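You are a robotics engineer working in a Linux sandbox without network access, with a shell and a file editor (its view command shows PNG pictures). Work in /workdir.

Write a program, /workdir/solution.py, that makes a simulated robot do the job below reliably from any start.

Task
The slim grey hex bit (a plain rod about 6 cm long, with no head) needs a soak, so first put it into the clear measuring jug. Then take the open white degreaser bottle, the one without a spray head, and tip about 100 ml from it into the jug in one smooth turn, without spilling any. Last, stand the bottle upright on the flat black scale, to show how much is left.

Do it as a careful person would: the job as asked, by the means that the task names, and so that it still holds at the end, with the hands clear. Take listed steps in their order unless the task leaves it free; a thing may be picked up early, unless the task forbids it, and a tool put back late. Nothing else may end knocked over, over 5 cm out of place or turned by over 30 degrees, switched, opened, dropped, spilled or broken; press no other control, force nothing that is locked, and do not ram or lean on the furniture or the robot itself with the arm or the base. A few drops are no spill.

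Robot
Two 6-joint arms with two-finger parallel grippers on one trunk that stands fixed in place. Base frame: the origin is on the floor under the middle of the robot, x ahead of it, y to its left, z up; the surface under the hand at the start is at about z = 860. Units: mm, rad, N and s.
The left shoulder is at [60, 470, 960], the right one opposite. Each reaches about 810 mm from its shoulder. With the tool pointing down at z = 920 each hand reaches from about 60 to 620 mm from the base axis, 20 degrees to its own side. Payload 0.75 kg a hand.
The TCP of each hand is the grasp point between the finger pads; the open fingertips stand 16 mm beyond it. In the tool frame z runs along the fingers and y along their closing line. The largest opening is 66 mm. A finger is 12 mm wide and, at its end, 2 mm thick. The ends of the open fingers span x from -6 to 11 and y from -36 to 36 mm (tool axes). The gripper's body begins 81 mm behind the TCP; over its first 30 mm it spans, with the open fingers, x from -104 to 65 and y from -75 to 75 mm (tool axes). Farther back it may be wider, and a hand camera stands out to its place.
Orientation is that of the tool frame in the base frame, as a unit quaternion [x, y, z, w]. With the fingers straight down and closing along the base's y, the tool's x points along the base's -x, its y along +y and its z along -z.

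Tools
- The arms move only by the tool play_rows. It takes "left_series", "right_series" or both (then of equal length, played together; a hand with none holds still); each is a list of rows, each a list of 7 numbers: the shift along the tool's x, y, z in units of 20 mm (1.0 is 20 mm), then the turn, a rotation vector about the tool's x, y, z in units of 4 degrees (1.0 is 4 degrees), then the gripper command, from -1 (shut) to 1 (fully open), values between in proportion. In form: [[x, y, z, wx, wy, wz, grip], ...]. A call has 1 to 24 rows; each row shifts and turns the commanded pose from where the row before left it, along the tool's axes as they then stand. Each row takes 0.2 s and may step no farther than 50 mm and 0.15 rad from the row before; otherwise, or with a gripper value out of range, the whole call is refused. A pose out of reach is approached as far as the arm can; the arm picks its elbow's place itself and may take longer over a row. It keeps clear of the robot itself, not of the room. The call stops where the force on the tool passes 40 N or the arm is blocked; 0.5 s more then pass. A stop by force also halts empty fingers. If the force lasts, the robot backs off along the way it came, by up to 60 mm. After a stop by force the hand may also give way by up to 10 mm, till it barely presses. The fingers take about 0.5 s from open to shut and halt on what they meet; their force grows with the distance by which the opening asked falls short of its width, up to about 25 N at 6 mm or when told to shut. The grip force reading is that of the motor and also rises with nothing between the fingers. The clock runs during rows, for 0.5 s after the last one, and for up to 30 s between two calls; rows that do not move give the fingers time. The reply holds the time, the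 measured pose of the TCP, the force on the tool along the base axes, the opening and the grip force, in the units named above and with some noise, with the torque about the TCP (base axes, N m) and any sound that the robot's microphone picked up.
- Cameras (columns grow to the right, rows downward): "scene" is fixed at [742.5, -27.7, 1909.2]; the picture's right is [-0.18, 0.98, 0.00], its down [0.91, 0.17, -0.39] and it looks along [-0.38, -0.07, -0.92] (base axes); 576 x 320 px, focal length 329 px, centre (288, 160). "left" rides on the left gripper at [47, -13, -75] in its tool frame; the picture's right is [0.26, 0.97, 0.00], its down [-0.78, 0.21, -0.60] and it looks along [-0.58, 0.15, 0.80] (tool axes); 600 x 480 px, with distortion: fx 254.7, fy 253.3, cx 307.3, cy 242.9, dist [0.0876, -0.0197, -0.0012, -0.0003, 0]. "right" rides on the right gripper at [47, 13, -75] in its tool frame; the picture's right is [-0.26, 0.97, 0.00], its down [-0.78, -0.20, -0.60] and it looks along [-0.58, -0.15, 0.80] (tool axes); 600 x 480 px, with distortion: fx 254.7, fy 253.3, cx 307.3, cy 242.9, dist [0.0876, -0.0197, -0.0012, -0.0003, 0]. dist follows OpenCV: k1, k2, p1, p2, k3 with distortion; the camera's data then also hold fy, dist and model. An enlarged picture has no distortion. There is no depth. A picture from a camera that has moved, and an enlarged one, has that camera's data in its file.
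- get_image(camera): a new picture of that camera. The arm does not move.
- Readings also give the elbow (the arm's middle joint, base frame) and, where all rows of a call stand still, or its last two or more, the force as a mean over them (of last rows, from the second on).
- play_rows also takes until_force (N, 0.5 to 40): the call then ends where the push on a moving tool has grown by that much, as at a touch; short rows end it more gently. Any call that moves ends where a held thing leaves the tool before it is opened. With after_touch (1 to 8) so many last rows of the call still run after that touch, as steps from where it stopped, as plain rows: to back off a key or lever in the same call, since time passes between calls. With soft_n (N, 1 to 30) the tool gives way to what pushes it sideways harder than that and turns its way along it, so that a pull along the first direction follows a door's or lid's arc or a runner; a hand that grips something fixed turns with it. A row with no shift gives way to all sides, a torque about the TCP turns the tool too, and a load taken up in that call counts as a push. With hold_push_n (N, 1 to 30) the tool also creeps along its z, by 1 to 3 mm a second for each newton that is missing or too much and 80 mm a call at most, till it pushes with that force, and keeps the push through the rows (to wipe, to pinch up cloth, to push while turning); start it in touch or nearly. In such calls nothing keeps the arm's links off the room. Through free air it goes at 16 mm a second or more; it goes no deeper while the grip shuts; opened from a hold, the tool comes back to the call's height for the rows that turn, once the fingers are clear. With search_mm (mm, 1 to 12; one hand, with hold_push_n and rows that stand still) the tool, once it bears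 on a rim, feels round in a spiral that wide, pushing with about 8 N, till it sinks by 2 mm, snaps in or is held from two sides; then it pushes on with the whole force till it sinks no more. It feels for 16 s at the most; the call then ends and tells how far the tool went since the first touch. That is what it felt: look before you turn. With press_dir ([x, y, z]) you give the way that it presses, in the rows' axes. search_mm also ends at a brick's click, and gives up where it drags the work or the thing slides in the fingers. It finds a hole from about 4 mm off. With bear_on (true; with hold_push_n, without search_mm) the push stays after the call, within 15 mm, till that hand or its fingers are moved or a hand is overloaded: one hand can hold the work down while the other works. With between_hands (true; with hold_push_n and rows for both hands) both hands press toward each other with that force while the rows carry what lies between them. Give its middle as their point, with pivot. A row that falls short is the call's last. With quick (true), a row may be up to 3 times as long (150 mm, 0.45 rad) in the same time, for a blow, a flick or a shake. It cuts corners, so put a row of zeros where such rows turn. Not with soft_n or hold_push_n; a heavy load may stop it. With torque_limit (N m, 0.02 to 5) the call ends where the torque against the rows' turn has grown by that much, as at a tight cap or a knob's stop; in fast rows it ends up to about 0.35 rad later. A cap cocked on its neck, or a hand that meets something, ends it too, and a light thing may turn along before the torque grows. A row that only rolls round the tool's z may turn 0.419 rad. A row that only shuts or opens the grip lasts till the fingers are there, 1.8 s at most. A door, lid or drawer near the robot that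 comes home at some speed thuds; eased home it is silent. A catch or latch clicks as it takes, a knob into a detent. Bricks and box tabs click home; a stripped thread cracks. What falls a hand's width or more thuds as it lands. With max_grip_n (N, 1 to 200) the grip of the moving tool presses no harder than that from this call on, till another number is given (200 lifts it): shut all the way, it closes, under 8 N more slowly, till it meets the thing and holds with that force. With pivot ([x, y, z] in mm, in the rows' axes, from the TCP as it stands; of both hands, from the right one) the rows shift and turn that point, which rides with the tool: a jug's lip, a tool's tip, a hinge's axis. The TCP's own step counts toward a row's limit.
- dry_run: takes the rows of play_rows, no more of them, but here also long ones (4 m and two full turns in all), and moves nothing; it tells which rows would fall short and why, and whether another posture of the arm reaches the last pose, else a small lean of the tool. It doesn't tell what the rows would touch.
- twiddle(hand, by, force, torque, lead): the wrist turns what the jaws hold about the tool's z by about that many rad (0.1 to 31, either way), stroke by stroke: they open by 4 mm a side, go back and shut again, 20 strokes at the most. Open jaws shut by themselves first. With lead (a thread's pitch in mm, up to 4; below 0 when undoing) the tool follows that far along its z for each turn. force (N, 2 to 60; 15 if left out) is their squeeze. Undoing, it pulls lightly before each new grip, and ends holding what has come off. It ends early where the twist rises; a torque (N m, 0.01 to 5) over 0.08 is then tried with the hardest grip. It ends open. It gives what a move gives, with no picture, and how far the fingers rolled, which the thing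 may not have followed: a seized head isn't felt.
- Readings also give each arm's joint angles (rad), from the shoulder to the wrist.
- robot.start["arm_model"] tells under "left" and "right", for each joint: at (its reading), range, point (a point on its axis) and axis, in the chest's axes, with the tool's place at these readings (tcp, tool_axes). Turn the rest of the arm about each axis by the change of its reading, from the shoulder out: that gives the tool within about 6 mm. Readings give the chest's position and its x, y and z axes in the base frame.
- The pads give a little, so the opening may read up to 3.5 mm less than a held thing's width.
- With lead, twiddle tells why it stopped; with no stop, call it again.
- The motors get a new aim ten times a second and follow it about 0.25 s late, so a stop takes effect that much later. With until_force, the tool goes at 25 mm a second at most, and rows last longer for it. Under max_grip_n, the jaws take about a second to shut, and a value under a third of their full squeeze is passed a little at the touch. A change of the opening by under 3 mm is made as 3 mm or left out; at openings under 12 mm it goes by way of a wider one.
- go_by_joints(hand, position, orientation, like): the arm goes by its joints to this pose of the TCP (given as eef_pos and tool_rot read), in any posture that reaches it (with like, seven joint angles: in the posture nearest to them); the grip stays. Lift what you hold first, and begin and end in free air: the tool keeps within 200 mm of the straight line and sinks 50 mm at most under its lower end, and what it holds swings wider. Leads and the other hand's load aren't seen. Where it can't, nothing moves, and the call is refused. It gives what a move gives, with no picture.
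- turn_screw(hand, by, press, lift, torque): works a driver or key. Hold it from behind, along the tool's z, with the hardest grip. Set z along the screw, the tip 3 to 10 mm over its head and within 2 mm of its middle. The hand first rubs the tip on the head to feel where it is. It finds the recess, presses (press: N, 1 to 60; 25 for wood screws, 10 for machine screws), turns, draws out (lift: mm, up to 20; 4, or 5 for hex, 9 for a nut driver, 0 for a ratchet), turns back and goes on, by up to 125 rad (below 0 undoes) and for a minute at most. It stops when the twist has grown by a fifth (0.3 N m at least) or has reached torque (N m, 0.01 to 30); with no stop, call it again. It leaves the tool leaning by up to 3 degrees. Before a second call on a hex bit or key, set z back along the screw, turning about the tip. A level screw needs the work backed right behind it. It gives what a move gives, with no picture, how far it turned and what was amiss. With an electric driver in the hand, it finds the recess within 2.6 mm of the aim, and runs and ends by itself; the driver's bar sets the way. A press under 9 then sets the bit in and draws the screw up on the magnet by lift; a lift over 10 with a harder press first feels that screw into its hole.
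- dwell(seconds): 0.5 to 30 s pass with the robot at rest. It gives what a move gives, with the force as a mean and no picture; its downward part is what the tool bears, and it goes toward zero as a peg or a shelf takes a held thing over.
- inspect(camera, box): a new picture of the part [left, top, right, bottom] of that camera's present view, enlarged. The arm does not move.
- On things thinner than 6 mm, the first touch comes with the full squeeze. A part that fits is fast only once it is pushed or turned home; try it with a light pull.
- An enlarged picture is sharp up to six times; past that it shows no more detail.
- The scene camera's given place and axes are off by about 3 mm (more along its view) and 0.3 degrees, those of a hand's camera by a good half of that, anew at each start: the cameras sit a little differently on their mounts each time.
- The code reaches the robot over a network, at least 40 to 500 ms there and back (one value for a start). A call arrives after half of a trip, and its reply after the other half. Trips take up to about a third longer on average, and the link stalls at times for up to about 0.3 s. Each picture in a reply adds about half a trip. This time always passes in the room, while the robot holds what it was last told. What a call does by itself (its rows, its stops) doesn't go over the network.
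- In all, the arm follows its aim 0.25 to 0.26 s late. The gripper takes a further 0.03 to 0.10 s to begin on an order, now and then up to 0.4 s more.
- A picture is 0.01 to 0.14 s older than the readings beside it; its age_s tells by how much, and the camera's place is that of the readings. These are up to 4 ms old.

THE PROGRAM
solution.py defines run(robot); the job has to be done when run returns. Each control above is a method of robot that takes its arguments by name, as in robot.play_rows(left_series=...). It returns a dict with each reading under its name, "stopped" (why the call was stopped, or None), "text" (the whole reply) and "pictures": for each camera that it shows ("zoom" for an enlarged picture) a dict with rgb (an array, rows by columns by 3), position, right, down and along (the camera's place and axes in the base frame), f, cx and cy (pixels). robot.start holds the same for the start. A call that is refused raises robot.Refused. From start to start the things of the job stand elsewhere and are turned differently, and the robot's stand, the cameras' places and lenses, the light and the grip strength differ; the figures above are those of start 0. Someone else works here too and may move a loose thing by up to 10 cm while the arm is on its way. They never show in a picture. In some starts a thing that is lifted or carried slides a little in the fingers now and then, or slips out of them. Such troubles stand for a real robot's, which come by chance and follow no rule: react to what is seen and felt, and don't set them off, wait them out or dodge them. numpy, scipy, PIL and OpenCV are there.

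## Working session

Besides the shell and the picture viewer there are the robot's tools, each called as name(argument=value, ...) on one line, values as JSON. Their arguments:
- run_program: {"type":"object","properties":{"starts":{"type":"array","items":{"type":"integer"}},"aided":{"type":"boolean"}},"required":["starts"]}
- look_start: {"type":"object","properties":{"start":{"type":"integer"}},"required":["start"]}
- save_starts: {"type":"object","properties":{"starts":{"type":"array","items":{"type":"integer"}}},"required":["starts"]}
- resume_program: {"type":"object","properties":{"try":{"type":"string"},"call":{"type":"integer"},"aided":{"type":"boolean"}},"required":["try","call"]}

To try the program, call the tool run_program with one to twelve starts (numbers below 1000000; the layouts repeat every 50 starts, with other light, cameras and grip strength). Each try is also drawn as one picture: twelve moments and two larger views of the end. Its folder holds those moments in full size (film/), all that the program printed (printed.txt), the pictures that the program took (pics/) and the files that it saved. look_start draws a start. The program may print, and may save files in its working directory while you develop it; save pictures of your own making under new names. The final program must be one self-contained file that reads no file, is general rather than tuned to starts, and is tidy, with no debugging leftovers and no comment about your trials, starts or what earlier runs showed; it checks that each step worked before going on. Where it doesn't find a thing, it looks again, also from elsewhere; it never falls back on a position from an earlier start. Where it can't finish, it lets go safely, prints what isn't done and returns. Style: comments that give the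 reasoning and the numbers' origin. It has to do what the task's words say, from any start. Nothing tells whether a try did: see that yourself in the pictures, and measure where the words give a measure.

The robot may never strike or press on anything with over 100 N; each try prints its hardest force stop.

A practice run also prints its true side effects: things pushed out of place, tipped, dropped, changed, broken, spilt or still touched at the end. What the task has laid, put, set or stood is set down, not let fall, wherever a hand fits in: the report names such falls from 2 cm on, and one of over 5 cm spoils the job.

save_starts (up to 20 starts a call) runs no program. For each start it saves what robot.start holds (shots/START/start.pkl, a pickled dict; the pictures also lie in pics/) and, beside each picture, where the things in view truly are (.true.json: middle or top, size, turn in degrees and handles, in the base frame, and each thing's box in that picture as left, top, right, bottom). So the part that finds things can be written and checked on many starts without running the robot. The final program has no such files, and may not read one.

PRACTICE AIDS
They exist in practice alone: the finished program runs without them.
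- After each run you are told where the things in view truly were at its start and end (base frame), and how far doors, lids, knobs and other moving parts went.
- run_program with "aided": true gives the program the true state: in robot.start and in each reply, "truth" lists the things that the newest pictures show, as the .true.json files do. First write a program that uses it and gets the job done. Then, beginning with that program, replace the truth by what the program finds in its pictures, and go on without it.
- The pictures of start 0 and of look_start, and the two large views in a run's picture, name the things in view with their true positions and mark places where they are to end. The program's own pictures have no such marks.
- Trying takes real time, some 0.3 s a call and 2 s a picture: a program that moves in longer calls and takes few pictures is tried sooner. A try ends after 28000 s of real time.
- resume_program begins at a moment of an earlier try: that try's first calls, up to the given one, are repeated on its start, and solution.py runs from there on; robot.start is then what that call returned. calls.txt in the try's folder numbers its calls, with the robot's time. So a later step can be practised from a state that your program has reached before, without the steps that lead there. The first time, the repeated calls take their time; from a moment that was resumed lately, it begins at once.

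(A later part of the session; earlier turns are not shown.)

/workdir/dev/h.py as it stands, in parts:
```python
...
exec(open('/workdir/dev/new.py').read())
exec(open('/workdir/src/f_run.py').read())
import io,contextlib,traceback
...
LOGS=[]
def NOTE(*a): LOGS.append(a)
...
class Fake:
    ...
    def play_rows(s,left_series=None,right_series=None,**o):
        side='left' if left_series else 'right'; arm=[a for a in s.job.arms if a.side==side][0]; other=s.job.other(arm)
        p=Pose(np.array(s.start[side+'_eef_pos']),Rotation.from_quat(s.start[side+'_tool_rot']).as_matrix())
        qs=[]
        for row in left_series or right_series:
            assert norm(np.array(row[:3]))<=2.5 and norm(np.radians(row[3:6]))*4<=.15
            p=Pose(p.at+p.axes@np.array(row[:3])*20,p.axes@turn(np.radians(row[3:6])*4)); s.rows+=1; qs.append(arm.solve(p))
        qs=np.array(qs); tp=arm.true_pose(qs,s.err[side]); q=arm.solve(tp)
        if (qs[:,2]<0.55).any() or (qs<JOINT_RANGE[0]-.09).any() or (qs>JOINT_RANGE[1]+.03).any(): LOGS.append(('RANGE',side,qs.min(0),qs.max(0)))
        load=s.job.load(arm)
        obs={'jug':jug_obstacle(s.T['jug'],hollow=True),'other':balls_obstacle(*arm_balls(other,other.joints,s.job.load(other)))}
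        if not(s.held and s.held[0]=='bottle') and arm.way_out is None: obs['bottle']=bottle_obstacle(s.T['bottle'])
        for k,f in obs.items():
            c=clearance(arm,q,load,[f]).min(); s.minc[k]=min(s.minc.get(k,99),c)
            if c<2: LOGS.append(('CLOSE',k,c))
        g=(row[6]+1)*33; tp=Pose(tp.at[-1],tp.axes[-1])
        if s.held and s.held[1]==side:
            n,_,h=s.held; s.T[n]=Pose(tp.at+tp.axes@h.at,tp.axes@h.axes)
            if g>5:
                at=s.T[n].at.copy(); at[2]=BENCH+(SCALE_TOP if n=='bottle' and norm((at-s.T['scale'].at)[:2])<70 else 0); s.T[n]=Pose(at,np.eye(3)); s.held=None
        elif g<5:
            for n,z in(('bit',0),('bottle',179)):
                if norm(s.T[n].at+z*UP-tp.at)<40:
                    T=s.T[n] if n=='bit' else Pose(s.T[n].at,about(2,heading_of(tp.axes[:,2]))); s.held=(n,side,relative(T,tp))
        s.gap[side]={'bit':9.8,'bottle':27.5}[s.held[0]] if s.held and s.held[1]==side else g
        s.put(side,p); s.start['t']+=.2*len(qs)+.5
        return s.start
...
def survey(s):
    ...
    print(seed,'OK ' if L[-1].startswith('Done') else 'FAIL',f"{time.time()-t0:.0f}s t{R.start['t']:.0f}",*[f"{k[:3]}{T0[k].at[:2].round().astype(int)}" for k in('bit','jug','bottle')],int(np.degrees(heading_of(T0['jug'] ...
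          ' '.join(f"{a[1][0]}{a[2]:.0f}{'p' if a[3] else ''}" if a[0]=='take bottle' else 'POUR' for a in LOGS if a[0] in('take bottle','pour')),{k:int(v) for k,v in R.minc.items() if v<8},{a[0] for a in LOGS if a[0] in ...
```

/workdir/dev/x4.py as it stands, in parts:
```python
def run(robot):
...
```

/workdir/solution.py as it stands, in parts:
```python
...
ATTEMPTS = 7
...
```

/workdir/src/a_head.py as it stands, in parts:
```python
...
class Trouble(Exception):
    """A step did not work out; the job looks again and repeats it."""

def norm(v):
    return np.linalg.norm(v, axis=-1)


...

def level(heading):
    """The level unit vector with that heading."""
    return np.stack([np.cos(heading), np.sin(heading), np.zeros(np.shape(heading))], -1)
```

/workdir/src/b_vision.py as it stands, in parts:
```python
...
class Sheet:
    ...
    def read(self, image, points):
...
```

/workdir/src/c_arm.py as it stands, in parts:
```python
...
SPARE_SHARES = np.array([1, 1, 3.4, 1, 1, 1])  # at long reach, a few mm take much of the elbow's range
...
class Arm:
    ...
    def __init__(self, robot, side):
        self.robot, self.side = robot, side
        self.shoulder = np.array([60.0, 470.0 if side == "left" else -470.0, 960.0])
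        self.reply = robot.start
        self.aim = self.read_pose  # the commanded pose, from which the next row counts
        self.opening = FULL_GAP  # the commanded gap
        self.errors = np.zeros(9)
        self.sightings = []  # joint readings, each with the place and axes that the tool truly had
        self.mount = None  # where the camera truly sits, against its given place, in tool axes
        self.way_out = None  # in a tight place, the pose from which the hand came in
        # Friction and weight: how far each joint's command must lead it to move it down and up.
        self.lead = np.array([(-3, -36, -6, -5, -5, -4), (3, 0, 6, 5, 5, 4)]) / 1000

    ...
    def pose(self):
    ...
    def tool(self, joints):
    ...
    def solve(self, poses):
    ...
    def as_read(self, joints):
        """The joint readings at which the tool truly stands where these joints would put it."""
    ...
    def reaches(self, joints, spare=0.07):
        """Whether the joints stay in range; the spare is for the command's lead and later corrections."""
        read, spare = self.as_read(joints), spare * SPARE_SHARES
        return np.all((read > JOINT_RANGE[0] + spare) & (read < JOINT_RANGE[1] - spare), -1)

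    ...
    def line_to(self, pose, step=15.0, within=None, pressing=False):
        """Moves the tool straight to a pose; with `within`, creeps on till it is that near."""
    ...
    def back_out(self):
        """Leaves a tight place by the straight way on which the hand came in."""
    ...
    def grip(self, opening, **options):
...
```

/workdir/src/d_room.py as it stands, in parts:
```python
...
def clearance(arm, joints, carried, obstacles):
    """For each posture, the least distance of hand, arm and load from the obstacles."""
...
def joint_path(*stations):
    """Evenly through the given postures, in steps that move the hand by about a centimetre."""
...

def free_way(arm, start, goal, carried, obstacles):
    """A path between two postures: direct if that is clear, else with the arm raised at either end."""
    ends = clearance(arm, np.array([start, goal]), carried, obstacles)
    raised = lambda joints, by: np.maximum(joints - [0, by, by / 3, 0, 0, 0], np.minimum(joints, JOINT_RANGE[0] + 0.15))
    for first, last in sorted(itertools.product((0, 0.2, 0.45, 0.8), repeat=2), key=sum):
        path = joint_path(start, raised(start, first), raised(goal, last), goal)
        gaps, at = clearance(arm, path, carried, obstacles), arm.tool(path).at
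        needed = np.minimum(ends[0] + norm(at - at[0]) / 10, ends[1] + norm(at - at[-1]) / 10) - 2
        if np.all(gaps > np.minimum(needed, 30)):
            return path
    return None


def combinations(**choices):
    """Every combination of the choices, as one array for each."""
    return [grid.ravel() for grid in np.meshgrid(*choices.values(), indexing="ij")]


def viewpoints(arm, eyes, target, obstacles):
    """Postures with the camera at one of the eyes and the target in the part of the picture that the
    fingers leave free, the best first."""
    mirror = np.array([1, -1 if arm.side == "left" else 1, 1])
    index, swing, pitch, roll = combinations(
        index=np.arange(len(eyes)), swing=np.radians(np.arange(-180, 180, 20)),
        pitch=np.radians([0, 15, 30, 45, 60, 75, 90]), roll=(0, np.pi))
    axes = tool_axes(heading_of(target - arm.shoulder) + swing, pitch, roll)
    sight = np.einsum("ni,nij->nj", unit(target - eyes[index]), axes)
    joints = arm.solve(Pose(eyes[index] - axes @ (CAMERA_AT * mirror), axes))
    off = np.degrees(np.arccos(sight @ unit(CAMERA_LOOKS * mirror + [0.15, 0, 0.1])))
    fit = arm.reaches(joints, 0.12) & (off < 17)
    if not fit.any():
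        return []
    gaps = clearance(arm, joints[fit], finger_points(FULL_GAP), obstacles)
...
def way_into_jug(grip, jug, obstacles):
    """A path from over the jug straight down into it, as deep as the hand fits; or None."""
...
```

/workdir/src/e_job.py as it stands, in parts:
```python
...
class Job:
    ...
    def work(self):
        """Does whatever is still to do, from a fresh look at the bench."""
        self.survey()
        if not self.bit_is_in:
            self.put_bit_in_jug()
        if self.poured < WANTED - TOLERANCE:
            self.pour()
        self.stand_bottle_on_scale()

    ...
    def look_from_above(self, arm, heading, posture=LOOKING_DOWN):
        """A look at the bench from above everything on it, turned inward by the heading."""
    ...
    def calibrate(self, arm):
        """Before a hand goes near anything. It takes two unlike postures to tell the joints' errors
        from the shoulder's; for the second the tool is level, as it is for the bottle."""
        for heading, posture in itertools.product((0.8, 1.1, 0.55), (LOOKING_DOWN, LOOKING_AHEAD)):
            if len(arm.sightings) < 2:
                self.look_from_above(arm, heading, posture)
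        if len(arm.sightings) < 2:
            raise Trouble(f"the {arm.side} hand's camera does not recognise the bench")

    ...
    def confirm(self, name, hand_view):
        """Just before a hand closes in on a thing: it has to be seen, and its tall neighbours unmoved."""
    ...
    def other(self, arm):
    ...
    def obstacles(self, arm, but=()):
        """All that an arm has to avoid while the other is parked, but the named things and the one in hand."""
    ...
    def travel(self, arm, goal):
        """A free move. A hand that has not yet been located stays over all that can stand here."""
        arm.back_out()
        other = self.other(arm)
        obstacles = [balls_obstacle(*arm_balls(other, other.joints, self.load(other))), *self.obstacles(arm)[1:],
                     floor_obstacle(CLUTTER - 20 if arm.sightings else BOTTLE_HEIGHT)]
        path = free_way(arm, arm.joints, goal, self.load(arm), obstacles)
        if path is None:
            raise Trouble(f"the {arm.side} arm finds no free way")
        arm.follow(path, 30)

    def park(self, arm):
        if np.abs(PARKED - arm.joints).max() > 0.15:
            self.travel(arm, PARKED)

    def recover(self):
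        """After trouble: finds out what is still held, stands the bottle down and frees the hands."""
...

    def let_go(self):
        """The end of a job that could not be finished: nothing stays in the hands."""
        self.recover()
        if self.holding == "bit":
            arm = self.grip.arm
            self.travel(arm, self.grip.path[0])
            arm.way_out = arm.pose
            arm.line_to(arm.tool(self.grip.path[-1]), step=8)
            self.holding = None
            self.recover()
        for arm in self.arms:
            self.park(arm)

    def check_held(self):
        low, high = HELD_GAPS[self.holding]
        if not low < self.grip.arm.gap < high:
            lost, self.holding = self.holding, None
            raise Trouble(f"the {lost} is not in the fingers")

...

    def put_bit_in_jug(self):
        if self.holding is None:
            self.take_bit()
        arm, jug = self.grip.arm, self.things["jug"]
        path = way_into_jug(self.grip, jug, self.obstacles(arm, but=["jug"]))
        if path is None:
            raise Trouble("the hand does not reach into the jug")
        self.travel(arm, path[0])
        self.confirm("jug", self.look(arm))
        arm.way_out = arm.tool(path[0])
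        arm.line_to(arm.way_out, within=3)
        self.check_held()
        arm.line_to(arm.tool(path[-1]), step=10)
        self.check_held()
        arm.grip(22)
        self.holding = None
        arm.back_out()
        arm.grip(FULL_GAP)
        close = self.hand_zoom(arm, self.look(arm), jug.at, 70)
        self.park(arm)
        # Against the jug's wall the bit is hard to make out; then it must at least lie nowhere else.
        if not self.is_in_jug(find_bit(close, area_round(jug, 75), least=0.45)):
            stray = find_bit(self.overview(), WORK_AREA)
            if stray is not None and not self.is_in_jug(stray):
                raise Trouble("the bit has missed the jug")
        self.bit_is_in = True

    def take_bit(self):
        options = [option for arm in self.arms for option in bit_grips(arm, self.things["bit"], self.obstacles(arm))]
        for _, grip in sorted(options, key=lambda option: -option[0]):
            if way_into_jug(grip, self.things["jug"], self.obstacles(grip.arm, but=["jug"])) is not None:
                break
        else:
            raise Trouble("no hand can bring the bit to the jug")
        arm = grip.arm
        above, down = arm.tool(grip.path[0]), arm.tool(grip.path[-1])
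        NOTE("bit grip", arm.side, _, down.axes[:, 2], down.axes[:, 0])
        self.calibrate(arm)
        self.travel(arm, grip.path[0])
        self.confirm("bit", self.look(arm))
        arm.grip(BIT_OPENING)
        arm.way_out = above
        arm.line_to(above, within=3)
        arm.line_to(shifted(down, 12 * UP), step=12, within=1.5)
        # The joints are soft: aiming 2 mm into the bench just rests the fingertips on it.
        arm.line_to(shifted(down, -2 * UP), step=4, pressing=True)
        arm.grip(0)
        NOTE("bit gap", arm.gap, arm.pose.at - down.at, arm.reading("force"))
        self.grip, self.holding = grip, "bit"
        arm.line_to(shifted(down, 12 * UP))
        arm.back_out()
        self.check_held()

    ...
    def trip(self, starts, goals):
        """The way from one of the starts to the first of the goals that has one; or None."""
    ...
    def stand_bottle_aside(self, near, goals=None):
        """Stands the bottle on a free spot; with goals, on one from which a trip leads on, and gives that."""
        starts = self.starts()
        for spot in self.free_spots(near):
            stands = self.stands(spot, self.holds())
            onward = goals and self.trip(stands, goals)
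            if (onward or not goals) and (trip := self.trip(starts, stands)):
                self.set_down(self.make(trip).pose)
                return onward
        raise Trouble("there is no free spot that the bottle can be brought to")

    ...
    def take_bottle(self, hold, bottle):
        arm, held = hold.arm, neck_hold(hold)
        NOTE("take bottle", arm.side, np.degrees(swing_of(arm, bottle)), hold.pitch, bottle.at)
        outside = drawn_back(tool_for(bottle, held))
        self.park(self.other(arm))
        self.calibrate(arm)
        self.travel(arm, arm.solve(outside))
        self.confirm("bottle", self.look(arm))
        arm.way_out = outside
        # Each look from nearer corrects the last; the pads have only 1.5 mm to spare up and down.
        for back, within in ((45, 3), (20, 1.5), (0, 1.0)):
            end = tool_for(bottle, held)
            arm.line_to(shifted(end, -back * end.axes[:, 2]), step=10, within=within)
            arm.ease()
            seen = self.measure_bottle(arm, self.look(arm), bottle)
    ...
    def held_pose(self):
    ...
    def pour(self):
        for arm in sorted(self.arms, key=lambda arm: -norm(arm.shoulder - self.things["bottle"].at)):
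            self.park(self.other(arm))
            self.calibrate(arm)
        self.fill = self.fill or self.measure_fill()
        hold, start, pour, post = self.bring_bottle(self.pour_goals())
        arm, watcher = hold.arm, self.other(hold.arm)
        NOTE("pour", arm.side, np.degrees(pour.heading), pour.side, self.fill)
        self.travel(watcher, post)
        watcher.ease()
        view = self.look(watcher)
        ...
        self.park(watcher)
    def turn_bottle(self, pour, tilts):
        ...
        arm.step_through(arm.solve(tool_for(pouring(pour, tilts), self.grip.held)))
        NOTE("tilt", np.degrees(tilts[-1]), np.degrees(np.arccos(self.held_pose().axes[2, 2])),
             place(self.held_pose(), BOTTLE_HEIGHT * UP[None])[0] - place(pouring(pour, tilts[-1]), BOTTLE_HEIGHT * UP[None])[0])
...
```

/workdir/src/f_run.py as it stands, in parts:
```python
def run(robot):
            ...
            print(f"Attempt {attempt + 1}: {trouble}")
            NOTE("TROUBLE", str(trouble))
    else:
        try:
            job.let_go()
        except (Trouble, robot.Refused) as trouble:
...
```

```bash
cd /workdir && python3 - <<'EOF'
p='src/e_job.py'; s=open(p).read()
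s=s.replace("np.arccos(self.held_pose().axes[2, 2])","tilt_of(self.held_pose())")
open(p,'w').write(s)
p='src/a_head.py'; s=open(p).read()
s=s.replace('''def level(heading):''','''def tilt_of(pose):
    return np.arctan2(norm(pose.axes[:2, 2]), pose.axes[2, 2])


def level(heading):''')
open(p,'w').write(s)
EOF
export OMP_NUM_THREADS=1 OPENBLAS_NUM_THREADS=1; (timeout 560 python3 dev/h.py 20 130 > /tmp/h0.txt 2>&1 &  timeout 560 python3 dev/h.py 200 310 d > /tmp/h1.txt 2>&1; wait); for f in /tmp/h0.txt /tmp/h1.txt; do echo $f $(wc -l < $f) $(grep -c FAIL $f); grep -v "{}   $" $f | cut -c1-330; done
```

```text
/tmp/h0.txt 110 28
21 OK  8s t225 bit[356 -50] jug[395  51] bot[ 493 -191] 47 r25 POUR l-18 l18 l-25 {}  1 ['the left arm finds no free way']
25 OK  3s t131 bit[ 306 -150] jug[354 -44] bot[ 411 -211] -98 r25 POUR {'jug': 0}   
27 FAIL 12s t53 bit[356 -50] jug[321  92] bot[ 464 -258] 155  {}  7 ['the left arm finds no free way']
28 OK  4s t173 bit[406  50] jug[452 141] bot[445 -18] -161 r-25 POUR l-18 {'jug': 5}   
29 OK  6s t144 bit[306 -50] jug[321  81] bot[ 299 -196] -133 r25 POUR {}  1 ['no hand can bring the bit to the jug']
31 FAIL 8s t36 bit[ 406 -150] jug[440  18] bot[ 402 -352] 63  {}  7 ['no hand can bring the bit to the jug']
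32 OK  3s t140 bit[306 -50] jug[303  92] bot[ 442 -103] 67 r25 POUR {}  1 ['the hand does not reach into the jug']
39 FAIL 11s t53 bit[356 -50] jug[323  89] bot[ 465 -236] 28  {}  7 ['the left arm finds no free way']
42 OK  5s t196 bit[356 -50] jug[413 157] bot[ 492 -137] -146 l18 POUR l-18p {'jug': 5}   
45 FAIL 7s t180 bit[356 -50] jug[401 177] bot[ 463 -131] 3 l18 POUR {}  8 ['the left arm finds no free way', 'While letting go: the left arm finds no free way']
47 FAIL 9s t52 bit[356   0] jug[364 103] bot[ 394 -178] 168  {}  7 ['the left arm finds no free way']
51 OK  3s t176 bit[406 -50] jug[388  74] bot[ 429 -129] 103 r-25 POUR l-48p {'jug': 4}   
52 FAIL 11s t52 bit[356 -50] jug[371  36] bot[ 491 -196] 18  {}  7 ['the left arm finds no free way']
60 FAIL 2s t80 bit[ 306 -150] jug[263 108] bot[ 379 -203] 130  {}  7 ['the hand does not reach into the jug']
62 OK  4s t161 bit[356   0] jug[404 135] bot[ 485 -127] 69 r-25 POUR l-48 {'jug': 4}   
64 OK  5s t185 bit[406 -50] jug[434  61] bot[ 459 -170] -167 r-25 POUR l-25 {'jug': 5}   
69 FAIL 7s t207 bit[356 -50] jug[414 164] bot[ 469 -172] -8 r-25 POUR l48 {}  8 ['the left arm finds no free way', 'While letting go: the left arm finds no free way']
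71 FAIL 11s t435 bit[306 -50] jug[351 146] bot[ 303 -175] -106 r25 l25 POUR l-25 POUR l-35 POUR l-35 POUR l-35 POUR l-35 POUR l-35 POUR {}  7 ['the right arm finds no free way']
74 FAIL 7s t174 bit[406 -50] jug[441 152] bot[ 475 -259] 23 r25 POUR l-18 l-18 l-18 l-18 l-18 l-18 l-18 {}  7 ['the left arm finds no free way']
77 FAIL 11s t53 bit[356 -50] jug[336  94] bot[ 405 -130] -65  {}  7 ["the way is out of the left arm's reach", 'the left arm finds no free way']
79 FAIL 3s t72 bit[ 406 -150] jug[471 -59] bot[ 415 -283] -148  {}  7 ['the right arm finds no free way']
81 FAIL 9s t172 bit[356 -50] jug[420 142] bot[ 421 -185] -19 r-25 POUR l-18p l-18p l-18p l-18p l-18 l-18p l-18p {}  7 ['the left arm finds no free way']
86 FAIL 2s t78 bit[ 356 -100] jug[383  50] bot[ 465 -155] -47  {}  7 ['the hand does not reach into the jug']
89 FAIL 10s t52 bit[356   0] jug[397  88] bot[481 -84] 14  {}  7 ['the left arm finds no free way']
91 OK  4s t135 bit[306  50] jug[358 186] bot[ 432 -114] 120 l-35 POUR {'jug': 7}   
93 FAIL 4s t36 bit[406 -50] jug[413 111] bot[ 405 -103] 58  {}  7 ['no hand can bring the bit to the jug']
94 FAIL 11s t53 bit[306   0] jug[346  93] bot[ 335 -119] -61  {}  7 ['the left arm finds no free way']
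100 FAIL 3s t65 bit[406 -50] jug[392  43] bot[ 485 -132] 170  {'jug': 6}  8 ['the hand does not reach into the jug', 'the right arm finds no free way', 'While letting go: the right arm finds no free way']
101 FAIL 7s t171 bit[406 -50] jug[454 138] bot[ 534 -119] -74 r25 POUR l-18 l-18 l-18 l-18 l-18 l-18 l-18 {}  7 ['the left arm finds no free way']
102 FAIL 11s t52 bit[306 -50] jug[359  87] bot[ 366 -116] 66  {}  7 ['the left arm finds no free way']
104 OK  4s t145 bit[406   0] jug[383 107] bot[509 -91] -44 l25 POUR {'jug': 6}   
108 FAIL 5s t36 bit[406 -50] jug[371  96] bot[ 407 -183] -93  {}  7 ['no hand can bring the bit to the jug']
110 FAIL 8s t175 bit[406 -50] jug[445 123] bot[ 527 -249] -93 r-25 POUR l-18 l-18 l-18 l-18 l-18 l-18 l-18 {}  7 ['the left arm finds no free way']
112 FAIL 8s t36 bit[306   0] jug[356  88] bot[370 -76] -152  {}  7 ['no hand can bring the bit to the jug']
117 FAIL 3s t126 bit[ 406 -100] jug[432  48] bot[ 441 -197] 4 r-25 POUR {}  17 ['Traceback (most recent call last):', '  File "/workdir/dev/h.py", line 113, in <module>', '    try: run(R)', '         ~~~^^^', '  File "<string>", line 9, in run', '  File "/workdir/src/e_job.py", line 59, in work', '    self.stand_bottle_on_scale(
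119 FAIL 9s t113 bit[406   0] jug[458 110] bot[ 400 -119] 92 l-18 l-18 l-18 l-18 l-18 l-18 l-18 {}  7 ['the left arm finds no free way']
120 OK  3s t141 bit[ 406 -150] jug[387  49] bot[ 480 -272] 27 r25 POUR {}  1 ['the hand does not reach into the jug']
121 FAIL 10s t170 bit[356 -50] jug[409 137] bot[ 465 -188] 33 r25 POUR l-18 l-18 l-18 l-18 l-18 l-18 l-18 {}  7 ['the left arm finds no free way']
122 FAIL 3s t122 bit[ 406 -100] jug[403  22] bot[ 472 -185] 116 r25 POUR {}  17 ['Traceback (most recent call last):', '  File "/workdir/dev/h.py", line 113, in <module>', '    try: run(R)', '         ~~~^^^', '  File "<string>", line 9, in run', '  File "/workdir/src/e_job.py", line 59, in work', '    self.stand_bottle_on_scale
123 OK  3s t136 bit[ 356 -150] jug[334 -33] bot[ 468 -210] -116 r-25 POUR {'jug': 7}   
125 FAIL 5s t36 bit[406 -50] jug[405  66] bot[ 513 -133] -143  {}  7 ['no hand can bring the bit to the jug']
/tmp/h1.txt 110 27
200 FAIL 6s t53 bit[356   0] jug[336  93] bot[ 363 -216] 147  {}  7 ['the left arm finds no free way', 'no hand can bring the bit to the jug']
201 FAIL 3s t180 bit[406 -50] jug[502 177] bot[ 474 -235] 66 r25 l25 POUR {}  17 ['Traceback (most recent call last):', '  File "/workdir/dev/h.py", line 113, in <module>', '    try: run(R)', '         ~~~^^^', '  File "<string>", line 9, in run', '  File "/workdir/src/e_job.py", line 59, in work', '    self.stand_bottle_on_scal
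205 FAIL 8s t156 bit[ 395 -104] jug[432 114] bot[ 531 -108] 128 r-25 POUR l-18 l-18 l-18 l-18 l-18 l-18 l-18 {}  7 ['the left arm finds no free way']
206 FAIL 8s t53 bit[490 -42] jug[377 137] bot[ 435 -214] 37  {}  7 ['the left arm finds no free way']
209 FAIL 4s t67 bit[271 -19] jug[342  37] bot[ 407 -137] -130  {'jug': 0}  8 ['the right arm finds no free way', 'While letting go: the right arm finds no free way']
212 FAIL 7s t169 bit[374 -96] jug[428  90] bot[ 411 -223] -69 r25 POUR l-18 l-18 l-18 l-18 l-18 l-18 l-18 {}  7 ['the left arm finds no free way']
215 OK  5s t144 bit[ 406 -150] jug[422 -44] bot[ 539 -232] 46 r25 POUR {}  2 ['the right arm finds no free way']
218 OK  5s t183 bit[406 -50] jug[373 161] bot[ 435 -226] -122 r25p POUR l25 {'jug': 1}   
220 FAIL 3s t184 bit[446 -18] jug[468 146] bot[ 510 -215] -61 r25 l35 POUR {}  17 ['Traceback (most recent call last):', '  File "/workdir/dev/h.py", line 113, in <module>', '    try: run(R)', '         ~~~^^^', '  File "<string>", line 9, in run', '  File "/workdir/src/e_job.py", line 59, in work', '    self.stand_bottle_on_sca
221 FAIL 9s t169 bit[348 -95] jug[419 152] bot[ 478 -211] -65 r25 POUR l-18 l-18 l-18 l-18 l-18 l-18 l-18 {}  7 ['the left arm finds no free way']
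222 FAIL 12s t52 bit[306   0] jug[267 149] bot[ 373 -167] -146  {}  7 ["the way is out of the left arm's reach", 'the left arm finds no free way']
224 FAIL 8s t180 bit[356 -50] jug[400 113] bot[ 441 -219] 105 r-25 POUR l-18 l-18 l-18 l-18 l-18 l-18 l-18 {}  7 ['the left arm finds no free way']
230 FAIL 7s t180 bit[306 -50] jug[373 121] bot[ 405 -184] -138 l18 POUR {}  8 ['the left arm finds no free way', 'While letting go: the left arm finds no free way']
231 FAIL 5s t36 bit[380 142] jug[325 206] bot[410 -58] 18  {}  7 ['no hand can bring the bit to the jug']
234 FAIL 11s t214 bit[ 395 -116] jug[391  87] bot[ 510 -121] 0 r-25 POUR l48p l-25 {'jug': 7}  8 ['there is no free spot that the bottle can be brought to', 'the left arm finds no free way', 'While letting go: the left arm finds no free way']
236 FAIL 8s t220 bit[406 -50] jug[471 164] bot[ 533 -262] -36 r25 l25 POUR l-18 l-18 l-18 l-18 l-18 l-18 l-18 {}  7 ['the left arm finds no free way']
241 FAIL 5s t36 bit[347   2] jug[348 109] bot[ 374 -248] -99  {}  7 ['no hand can bring the bit to the jug']
247 FAIL 8s t176 bit[356   0] jug[381 186] bot[ 360 -109] -25 l-48p l18 POUR {}  8 ['the left arm finds no free way', 'While letting go: the left arm finds no free way']
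249 FAIL 7s t168 bit[442  15] jug[473 142] bot[ 532 -158] 130 r-25 POUR l-18p l-18p l-18p l-18p l-18p l-18p l-18p {}  7 ['the left arm finds no free way']
255 FAIL 7s t169 bit[406 -50] jug[453 137] bot[ 469 -284] 35 r25 POUR l-18 l-18 l-18 l-18 l-18 l-18 l-18 {}  7 ['the left arm finds no free way']
262 OK  5s t184 bit[358  -3] jug[415 207] bot[ 509 -181] 9 r25 l25 POUR {'jug': 7}   
270 FAIL 7s t36 bit[306   0] jug[316 132] bot[347 -51] -130  {}  7 ['no hand can bring the bit to the jug']
271 FAIL 5s t36 bit[356   0] jug[341 110] bot[ 423 -159] -110  {}  7 ['no hand can bring the bit to the jug']
272 FAIL 10s t52 bit[356 -50] jug[386  74] bot[ 489 -203] -93  {}  7 ['the left arm finds no free way']
273 FAIL 7s t177 bit[246 -23] jug[360 156] bot[330 -94] 128 l18 POUR {}  8 ['the left arm finds no free way', 'While letting go: the left arm finds no free way']
274 FAIL 3s t180 bit[406 -50] jug[457 177] bot[ 493 -252] 25 r25 l25 POUR {}  17 ['Traceback (most recent call last):', '  File "/workdir/dev/h.py", line 113, in <module>', '    try: run(R)', '         ~~~^^^', '  File "<string>", line 9, in run', '  File "/workdir/src/e_job.py", line 59, in work', '    self.stand_bottle_on_scal
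283 FAIL 4s t36 bit[388  17] jug[383 117] bot[ 393 -185] -118  {}  7 ['no hand can bring the bit to the jug']
294 FAIL 9s t170 bit[356 -50] jug[396 133] bot[ 430 -234] -54 r25 POUR l-18 l-18 l-18 l-18 l-18 l-18 l-18 {}  7 ['the left arm finds no free way']
296 FAIL 18s t103 bit[302 -66] jug[340  59] bot[ 402 -135] -27 l18 l18 l18 l18 l18 l18 l18 {}  7 ['the left arm finds no free way']
304 OK  11s t165 bit[356  50] jug[391 157] bot[494  17] -175 l-48p POUR {}  6 ["the way is out of the left arm's reach", 'the left arm finds no free way']
308 FAIL 11s t53 bit[356 -50] jug[326 122] bot[ 357 -116] -89  {}  7 ['the left arm finds no free way']
```

```bash
cd /workdir && cat > dev/h2.py <<'EOF'
__name__='x'
import sys; seeds=sys.argv[1:]; sys.argv=sys.argv[:1]
exec(open('/workdir/dev/h.py').read())
_fw=free_way
def free_way(arm,start,goal,carried,obs):
    p=_fw(arm,start,goal,carried,obs)
    if p is None and not seen:
        seen.append(1)
        print('  start',start,arm.tool(start).at,arm.tool(start).axes[:,2],[int(min(999,clearance(arm,start,carried,[o]))) for o in obs]); print('  goal ',goal,arm.tool(goal).at,arm.tool(goal).axes[:,2],[int(min(999,clearance(arm,goal,carried,[o]))) for o in obs],'other',R.job.other(arm).joints,len(arm.sightings),[f.name for f in traceback.extract_stack()[-5:-1]])
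    return p
for s in seeds:
    DIST=int(s)>=200; seen=[]; LOGS.clear(); R=Fake(int(s)); R.vol=0; print(s,{k:v.at[:2].round() for k,v in R.T.items()})
    try:
        with contextlib.redirect_stderr(io.StringIO()): ATTEMPTS=1; run(R)
    except Exception: print(traceback.format_exc()[-700:])
EOF
python3 dev/h2.py 27 45 71 74 77 79 81 100 117 209 2>&1 | cut -c1-260
```

```text
27 {'bit': array([356., -50.]), 'jug': array([321.,  92.]), 'bottle': array([ 464., -258.]), 'scale': array([620.,  50.])}
  start [-0.8  -0.2   1.75  1.2   0.7   2.  ] [ 461.95  229.26 1227.86] [ 0.97 -0.13 -0.22] [999, 156, 450, 244, 246]
  goal  [-1.39  0.7   1.12  0.76  1.27 -1.61] [286.72 -51.6  929.26] [ 0.67  0.   -0.74] [999, 35, 202, 15, 22] other [ 0.   -0.34  1.58  0.    1.9   0.  ] 2 ['work', 'put_bit_in_jug', 'take_bit', 'travel']
Attempt 1: the left arm finds no free way
Not done: the bit is not in the jug; the jug holds 0 ml; the bottle is not on the scale
45 {'bit': array([356., -50.]), 'jug': array([401., 177.]), 'bottle': array([ 463., -131.]), 'scale': array([620.,  50.])}
  start [-0.97  0.58  1.42  1.86  1.01  1.05] [ 533.98   62.49 1050.39] [ 1.   -0.02 -0.  ] [999, 25, 56, 188, 48]
  goal  [ 0.   -0.34  1.58  0.    1.9   0.  ] [ 300.57  470.   1160.27] [ 0.  0. -1.] [999, 256, 459, 341, 254] other [-0.   -0.34  1.58 -0.    1.9   0.  ] 13 ['work', 'stand_bottle_on_scale', 'park', 'travel']
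Attempt 1: the left arm finds no free way
While letting go: the left arm finds no free way
Not done: the bottle is not on the scale
71 {'bit': array([306., -50.]), 'jug': array([351., 146.]), 'bottle': array([ 303., -175.]), 'scale': array([570.,  50.])}
  start [ 0.   -0.34  1.58 -0.    1.9  -0.  ] [ 300.57 -470.   1160.27] [ 0. -0. -1.] [999, 498, 292, 254]
  goal  [ 1.4   0.56  1.36 -0.83  0.91  1.4 ] [269.95  74.37 940.2 ] [ 0.64  0.3  -0.71] [999, 15, 11, 33] other [-0.59 -0.38  2.5   2.96  0.55  0.16] 9 ['run', 'work', 'pour', 'travel']
Attempt 1: the right arm finds no free way
Not done: the jug holds 0 ml; the bottle is not on the scale
74 {'bit': array([406., -50.]), 'jug': array([441., 152.]), 'bottle': array([ 475., -259.]), 'scale': array([670.,  50.])}
  start [-0.   -0.34  1.58  0.    1.9   0.  ] [ 300.57  470.   1160.27] [ 0.  0. -1.] [999, 289, 517, 344, 254]
  goal  [-0.83  0.32  1.88 -2.35  0.81 -0.61] [ 364.94  -17.2  1048.8 ] [ 0.2  -0.98  0.  ] [999, 13, 60, 189, 46] other [ 0.   -0.34  1.58  0.    1.9  -0.  ] 6 ['bring_bottle', 'make', 'take_bottle', 'travel']
Attempt 1: the left arm finds no free way
Not done: the bottle is not on the scale
77 {'bit': array([356., -50.]), 'jug': array([336.,  94.]), 'bottle': array([ 405., -130.]), 'scale': array([620.,  50.])}
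Attempt 1: the way is out of the left arm's reach
Not done: the bit is not in the jug; the jug holds 0 ml; the bottle is not on the scale
79 {'bit': array([ 406., -150.]), 'jug': array([471., -59.]), 'bottle': array([ 415., -283.]), 'scale': array([670., -50.])}
  start [ 1.   -0.02  2.25 -0.98  0.46  1.38] [ 340.48 -169.94  929.26] [ 0.61  0.27 -0.74] [999, 29, 45, 178, 22]
  goal  [ 0.78  0.48  0.9   0.    1.2  -2.79] [ 480.04  -50.57 1083.23] [ 0.37  0.37 -0.85] [999, 24, 141, 249, 140] other [ 0.   -0.34  1.58  0.    1.9   0.  ] 3 ['run', 'work', 'put_bit_in_jug', 'travel']
Attempt 1: the right arm finds no free way
Not done: the bit is not in the jug; the jug holds 0 ml; the bottle is not on the scale
81 {'bit': array([356., -50.]), 'jug': array([420., 142.]), 'bottle': array([ 421., -185.]), 'scale': array([620.,  50.])}
  start [-0.   -0.34  1.58  0.    1.9  -0.  ] [ 300.57  470.   1160.27] [ 0.  0. -1.] [999, 290, 439, 343, 254]
  goal  [-0.76 -0.01  2.13 -2.    0.65 -0.92] [ 329.62   63.27 1066.03] [ 0.21 -0.96 -0.2 ] [999, 22, 61, 176, 84] other [ 0.   -0.34  1.58  0.    1.9  -0.  ] 6 ['bring_bottle', 'make', 'take_bottle', 'travel']
Attempt 1: the left arm finds no free way
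Not done: the bottle is not on the scale
100 {'bit': array([406., -50.]), 'jug': array([392.,  43.]), 'bottle': array([ 485., -132.]), 'scale': array([670.,  50.])}
Attempt 1: the hand does not reach into the jug
  start [ 1.1   0.25  1.87 -0.87  0.59  1.32] [358.1  -69.94 929.26] [ 0.61  0.27 -0.74] [999, 29, 72, 140, 22]
  goal  [ 0.   -0.34  1.58  0.    1.9   0.  ] [ 300.57 -470.   1160.27] [ 0.  0. -1.] [999, 442, 341, 344, 254] other [ 0.   -0.34  1.58  0.    1.9   0.  ] 3 ['run', 'let_go', 'park', 'travel']
While letting go: the right arm finds no free way
Not done: the bit is not in the jug; the jug holds 0 ml; the bottle is not on the scale
117 {'bit': array([ 406., -100.]), 'jug': array([432.,  48.]), 'bottle': array([ 441., -197.]), 'scale': array([670.,   0.])}
, line 59, in work
    self.stand_bottle_on_scale()
    ~~~~~~~~~~~~~~~~~~~~~~~~~~^^
  File "/workdir/src/e_job.py", line 582, in stand_bottle_on_scale
    self.set_down(self.bring_bottle(self.pan_goals()).pose)
                  ~~~~~~~~~~~~~~~~~^^^^^^^^^^^^^^^^^^
  File "/workdir/src/e_job.py", line 360, in bring_bottle
    return self.make(self.trip(self.starts(), goals) or self.stand_bottle_aside(middle, goals))
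           ~~~~~~~~~^^^^^^^^^^^^^^^^^^^^^^^^^^^^^^^^^^^^^^^^^^^^^^^^^^^^^^^^^^^^^^^^^^^^^^^^^^^
  File "/workdir/src/e_job.py", line 364, in make
    self.take_bottle(trip.goal.hold, trip.start)
                     ^^^^^^^^^
AttributeError: 'list' object has no attribute 'goal'

209 {'bit': array([271., -19.]), 'jug': array([342.,  37.]), 'bottle': array([ 407., -137.]), 'scale': array([570.,  50.])}
  start [ 1.51  0.14  2.11 -1.19  0.68  2.06] [204.19 -52.12 926.62] [ 0.61  0.42 -0.67] [999, 14, 143, 9, 16]
  goal  [ 1.06  0.47  0.92 -0.    1.19  1.75] [ 348.2    46.83 1082.48] [ 0.26  0.46 -0.85] [999, 25, 97, 155, 140] other [ 0.   -0.34  1.58  0.    1.9   0.  ] 3 ['run', 'work', 'put_bit_in_jug', 'travel']
Attempt 1: the right arm finds no free way
While letting go: the right arm finds no free way
Not done: the bit is not in the jug; the jug holds 0 ml; the bottle is not on the scale
```

```bash
cd /workdir && python3 - <<'EOF'
p='src/d_room.py'; s=open(p).read()
a=s.index("def free_way(arm, start, goal, carried, obstacles):"); b=s.index("def combinations(")
s=s[:a]+'''def free_way(arm, start, goal, carried, obstacles):
    """A path between two postures that keeps 30 mm clear, or near a tight end no less than that end
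    does; or None. Trial steps, most of them upward, branch out from both ends until two branches meet."""
    ends = np.array([start, goal])
    room, places = clearance(arm, ends, carried, obstacles)[:, None], arm.tool(ends).at[:, None]

    def clear(a, b):
        path = joint_path(a, b)
        needed = (room - 2 + norm(arm.tool(path).at - places) / 15).min(0)
        return np.all(clearance(arm, path, carried, obstacles) > np.minimum(needed, 30))

    random, trees, branch = np.random.default_rng(0), ([[start]], [[goal]]), [start]
    for trial in range(1500):
        own, facing = trees[trial % 2], trees[1 - trial % 2]
        if trial:
            branch = own[random.integers(len(own))]
            step = random.uniform(0.05, 1) * random.normal([0, -0.3, 0, 0, 0, 0], [0.2, 0.2, 0.25, 0.3, 0.3, 0.3])
            branch = branch + [branch[-1] + step]
            if not (arm.reaches(branch[-1], 0.02) and clear(*branch[-2:])):
                continue
            own.append(branch)
        nearest = min(facing, key=lambda other: norm(other[-1] - branch[-1]) + other[-1][1])
        if clear(branch[-1], nearest[-1]):
            stations = (branch + nearest[::-1])[::-1 if trial % 2 else 1]
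            for k in range(len(stations) - 2, 0, -1):  # leaves out the corners that are not needed
                if clear(stations[k - 1], stations[k + 1]):
                    del stations[k]
            return joint_path(*stations)
    return None


'''+s[b:]
open(p,'w').write(s)

p='src/a_head.py'; s=open(p).read()
s=s.replace('''def norm(v):''','''class NoWay(Trouble):
    """No move was found for a step; the job tries again nearer to the joints' limits."""


def norm(v):''')
open(p,'w').write(s)

p='src/c_arm.py'; s=open(p).read()
s=s.replace('''        read, spare = self.as_read(joints), spare * SPARE_SHARES
''','''        read, spare = self.as_read(joints), min(spare, spare * self.caution) * SPARE_SHARES
''')
s=s.replace('''        self.way_out = None  # in a tight''','''        self.caution = 1.0  # the share of the usual spare that plans leave to the joints' limits
        self.way_out = None  # in a tight''')
open(p,'w').write(s)

p='src/e_job.py'; s=open(p).read()
s=s.replace('''        self.survey()
        if not self.bit_is_in:''','''        self.survey()
        for arm in self.arms:
            self.calibrate(arm)
        if not self.bit_is_in:''')
s=s.replace('''                self.look_from_above(arm, heading, posture)
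        if len(arm.sightings) < 2:''','''                self.look_from_above(arm, heading, posture)
        self.park(arm)
        if len(arm.sightings) < 2:''')
s=s.replace('''        self.park(self.other(arm))
        self.calibrate(arm)
        self.travel(arm, arm.solve(outside))''','''        self.park(self.other(arm))
        self.travel(arm, arm.solve(outside))''')
s=s.replace('''        for arm in sorted(self.arms, key=lambda arm: -norm(arm.shoulder - self.things["bottle"].at)):
            self.park(self.other(arm))
            self.calibrate(arm)
''','')
s=s.replace('''raise Trouble(f"the {arm.side} arm finds no free way")''','''raise NoWay(f"the {arm.side} arm finds no free way")''')
s=s.replace('''raise Trouble("there is no free spot that the bottle can be brought to")''','''raise NoWay("there is no way for the bottle, not even by a free spot")''')
s=s.replace('''            onward = goals and self.trip(stands, goals)
            if (onward or not goals) and''','''            onward = self.trip(stands, goals or [])
            if (onward or goals is None) and''')
a=s.index("    def let_go(self):"); b=s.index("    def check_held(self):")
s=s[:a]+'''    def let_go(self):
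        """The end of a job that could not be finished: nothing stays in the hands."""
        self.recover()
        if self.holding == "bit":
            self.put_bit_back()
        for arm in self.arms:
            self.park(arm)

'''+s[b:]
a=s.index("    def put_bit_in_jug(self):"); b=s.index("        self.travel(arm, path[0])\n        self.confirm(\"jug\"")
s=s[:a]+'''    def into_jug(self, grip):
        return way_into_jug(grip, self.things["jug"], self.obstacles(grip.arm, but=["jug"]))

    def put_bit_in_jug(self):
        path = self.take_bit() if self.holding is None else self.into_jug(self.grip)
        if path is None:
            self.put_bit_back()
            raise Trouble("the hand that has the bit no longer reaches into the jug")
        arm, jug = self.grip.arm, self.things["jug"]
'''+s[b:]
s=s.replace('''    def take_bit(self):
''','''    def take_bit(self):
        """Takes the bit with the best grip that has a way into the jug, and gives that way."""
''')
s=s.replace('''            if way_into_jug(grip, self.things["jug"], self.obstacles(grip.arm, but=["jug"])) is not None:
                break
        else:
            raise Trouble("no hand can bring the bit to the jug")''','''            if (onward := self.into_jug(grip)) is not None:
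                break
        else:
            raise NoWay("no hand can bring the bit to the jug")''')
s=s.replace('''        self.calibrate(arm)
        self.travel(arm, grip.path[0])''','''        self.travel(arm, grip.path[0])''')
s=s.replace('''        arm.back_out()
        self.check_held()

''','''        arm.back_out()
        self.check_held()
        return onward

    def put_bit_back(self):
        arm, path, _ = self.grip
        self.travel(arm, path[0])
        arm.way_out = arm.pose
        arm.line_to(arm.tool(path[-1]), step=8, pressing=True)
        self.holding = None
        self.recover()

''')
open(p,'w').write(s)

p='src/f_run.py'; s=open(p).read()
s=s.replace('''            NOTE("TROUBLE", str(trouble))
''','''            NOTE("TROUBLE", str(trouble))
            for arm in job.arms if isinstance(trouble, NoWay) else ():
                arm.caution *= 0.6
''')
open(p,'w').write(s)
p='dev/h.py'; s=open(p).read()
s=s.replace("if c<2: LOGS.append(('CLOSE',k,c))","if c<8: LOGS.append(('CLOSE',k,int(c),[f.name for f in traceback.extract_stack() if f.name not in('play','play_rows','step_through','follow','run','work','<module>')][-3:]))")
s=s.replace("{k:int(v) for k,v in R.minc.items() if v<8}","min([a[1:] for a in LOGS if a[0]=='CLOSE'],key=lambda a:a[1],default={})")
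open(p,'w').write(s)
EOF
cat > dev/hh.sh <<'EOF'
#!/bin/bash
cd /workdir; export OMP_NUM_THREADS=1 OPENBLAS_NUM_THREADS=1; (timeout 570 python3 dev/h.py $1 $2 > /tmp/h0.txt 2>&1 &  timeout 570 python3 dev/h.py $3 $4 d > /tmp/h1.txt 2>&1; wait); for f in /tmp/h0.txt /tmp/h1.txt; do echo $f $(wc -l < $f) $(grep -c FAIL $f); grep -v "{}   $" $f | cut -c1-250; done
EOF
chmod +x dev/hh.sh; dev/hh.sh 20 130 200 310
```

```text
/tmp/h0.txt 110 2
21 OK  6s t188 bit[356 -50] jug[395  51] bot[ 493 -191] 47 r25 POUR l-18 ('jug', 3, ['make', 'take_bottle', 'line_to'])   
25 OK  2s t137 bit[ 306 -150] jug[354 -44] bot[ 411 -211] -98 r25 POUR ('jug', 0, ['put_bit_in_jug', 'take_bit', 'line_to'])   
27 OK  4s t194 bit[356 -50] jug[321  92] bot[ 464 -258] 155 r-25 POUR l25 ('jug', 5, ['make', 'take_bottle', 'line_to'])   
28 OK  4s t197 bit[406  50] jug[452 141] bot[445 -18] -161 r-25 POUR l-18 ('jug', 5, ['make', 'take_bottle', 'line_to'])   
29 OK  6s t153 bit[306 -50] jug[321  81] bot[ 299 -196] -133 r25 POUR {}  1 ['no hand can bring the bit to the jug']
31 OK  3s t143 bit[ 406 -150] jug[440  18] bot[ 402 -352] 63 r-25 POUR {}  1 ['no hand can bring the bit to the jug']
39 OK  5s t188 bit[356 -50] jug[323  89] bot[ 465 -236] 28 r25 POUR l35 ('jug', 0, ['set_down', 'back_out', 'line_to'])   
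42 OK  5s t204 bit[356 -50] jug[413 157] bot[ 492 -137] -146 l18 POUR l-18p ('jug', 5, ['set_down', 'back_out', 'line_to'])   
51 OK  3s t186 bit[406 -50] jug[388  74] bot[ 429 -129] 103 r-25 POUR l-48p ('jug', 7, ['put_bit_in_jug', 'take_bit', 'line_to'])   
52 OK  7s t184 bit[356 -50] jug[371  36] bot[ 491 -196] 18 r25 POUR r25 {}  1 ['there is no way for the bottle, not even by a free spot']
62 OK  4s t180 bit[356   0] jug[404 135] bot[ 485 -127] 69 r-25 POUR l-48 ('jug', 4, ['make', 'take_bottle', 'line_to'])   
64 OK  5s t195 bit[406 -50] jug[434  61] bot[ 459 -170] -167 r-25 POUR l-25 ('jug', 5, ['put_bit_in_jug', 'take_bit', 'line_to'])   
71 OK  5s t238 bit[306 -50] jug[351 146] bot[ 303 -175] -106 r25 l25 POUR r25 ('jug', 0, ['set_down', 'move_bottle', 'line_to'])   
91 OK  4s t143 bit[306  50] jug[358 186] bot[ 432 -114] 120 l-35 POUR ('jug', 7, ['make', 'take_bottle', 'line_to'])   
93 FAIL 4s t69 bit[406 -50] jug[413 111] bot[ 405 -103] 58  {}  7 ['no hand can bring the bit to the jug']
100 OK  4s t197 bit[406 -50] jug[392  43] bot[ 485 -132] 170 r-25 POUR l-48p ('jug', 6, ['put_bit_in_jug', 'take_bit', 'line_to'])  1 ['no hand can bring the bit to the jug']
104 OK  4s t163 bit[406   0] jug[383 107] bot[509 -91] -44 l25 POUR ('jug', 7, ['put_bit_in_jug', 'take_bit', 'line_to'])   
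108 OK  4s t174 bit[406 -50] jug[371  96] bot[ 407 -183] -93 l18 POUR ('jug', 0, ['set_down', 'back_out', 'line_to'])  2 ['no hand can bring the bit to the jug']
112 OK  5s t154 bit[306   0] jug[356  88] bot[370 -76] -152 r25 POUR ('jug', 6, ['put_bit_in_jug', 'take_bit', 'line_to'])  1 ['no hand can bring the bit to the jug']
117 OK  9s t198 bit[ 406 -100] jug[432  48] bot[ 441 -197] 4 r-25 POUR r25 {}  2 ['there is no way for the bottle, not even by a free spot']
122 OK  6s t222 bit[ 406 -100] jug[403  22] bot[ 472 -185] 116 r25 POUR r25p l-48 ('jug', 0, ['stand_bottle_aside', 'set_down', 'grip'])  1 ['there is no way for the bottle, not even by a free spot']
123 OK  3s t143 bit[ 356 -150] jug[334 -33] bot[ 468 -210] -116 r-25 POUR ('jug', 6, ['put_bit_in_jug', 'take_bit', 'line_to'])   
125 FAIL 5s t69 bit[406 -50] jug[405  66] bot[ 513 -133] -143  {}  7 ['no hand can bring the bit to the jug']
/tmp/h1.txt 110 5
200 OK  7s t208 bit[356   0] jug[336  93] bot[ 363 -216] 147 r-25 POUR l25p {}  3 ['no hand can bring the bit to the jug']
201 FAIL 28s t225 bit[406 -50] jug[502 177] bot[ 474 -235] 66 r25 l25 POUR {}  7 ['there is no way for the bottle, not even by a free spot']
203 OK  3s t179 bit[439 -58] jug[317  75] bot[ 475 -160] -65 r25 POUR l-48p ('jug', 7, ['put_bit_in_jug', 'travel'])   
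206 OK  4s t193 bit[490 -42] jug[377 137] bot[ 435 -214] 37 r25 POUR l35 ('jug', -1, ['set_down', 'back_out', 'line_to'])   
209 OK  3s t138 bit[271 -19] jug[342  37] bot[ 407 -137] -130 r25 POUR ('jug', 0, ['take_bit', 'back_out', 'line_to'])   
212 OK  3s t198 bit[374 -96] jug[428  90] bot[ 411 -223] -69 r25 POUR l-18 ('jug', 5, ['make', 'take_bottle', 'line_to'])   
218 OK  5s t193 bit[406 -50] jug[373 161] bot[ 435 -226] -122 r25p POUR l25 ('jug', 1, ['set_down', 'back_out', 'line_to'])   
220 OK  14s t304 bit[446 -18] jug[468 146] bot[ 510 -215] -61 r25 l35 POUR l18 r-18 {}  3 ['there is no way for the bottle, not even by a free spot']
231 OK  5s t149 bit[380 142] jug[325 206] bot[410 -58] 18 l-48 POUR ('jug', 7, ['put_bit_in_jug', 'take_bit', 'line_to'])  1 ['no hand can bring the bit to the jug']
234 OK  8s t229 bit[ 395 -116] jug[391  87] bot[ 510 -121] 0 r-25 POUR r25 l-48p {}  1 ['there is no way for the bottle, not even by a free spot']
236 OK  5s t249 bit[406 -50] jug[471 164] bot[ 533 -262] -36 r25 l25 POUR l-18 ('jug', 7, ['make', 'take_bottle', 'line_to'])   
241 FAIL 7s t69 bit[347   2] jug[348 109] bot[ 374 -248] -99  {}  7 ['no hand can bring the bit to the jug']
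262 OK  5s t206 bit[358  -3] jug[415 207] bot[ 509 -181] 9 r25 l25 POUR ('jug', 7, ['set_down', 'back_out', 'line_to'])   
270 FAIL 8s t69 bit[306   0] jug[316 132] bot[347 -51] -130  {}  7 ['no hand can bring the bit to the jug']
271 FAIL 7s t69 bit[356   0] jug[341 110] bot[ 423 -159] -110  {}  7 ['no hand can bring the bit to the jug']
274 OK  11s t249 bit[406 -50] jug[457 177] bot[ 493 -252] 25 r25 l25 POUR l18 {}  2 ['there is no way for the bottle, not even by a free spot']
276 OK  3s t145 bit[ 406 -150] jug[394  85] bot[ 519 -289] -128 r25 POUR {}  1 ['no hand can bring the bit to the jug']
283 FAIL 4s t69 bit[388  17] jug[383 117] bot[ 393 -185] -118  {}  7 ['no hand can bring the bit to the jug']
294 OK  5s t191 bit[356 -50] jug[396 133] bot[ 430 -234] -54 r25 POUR l-18 ('jug', 6, ['make', 'take_bottle', 'line_to'])   
```

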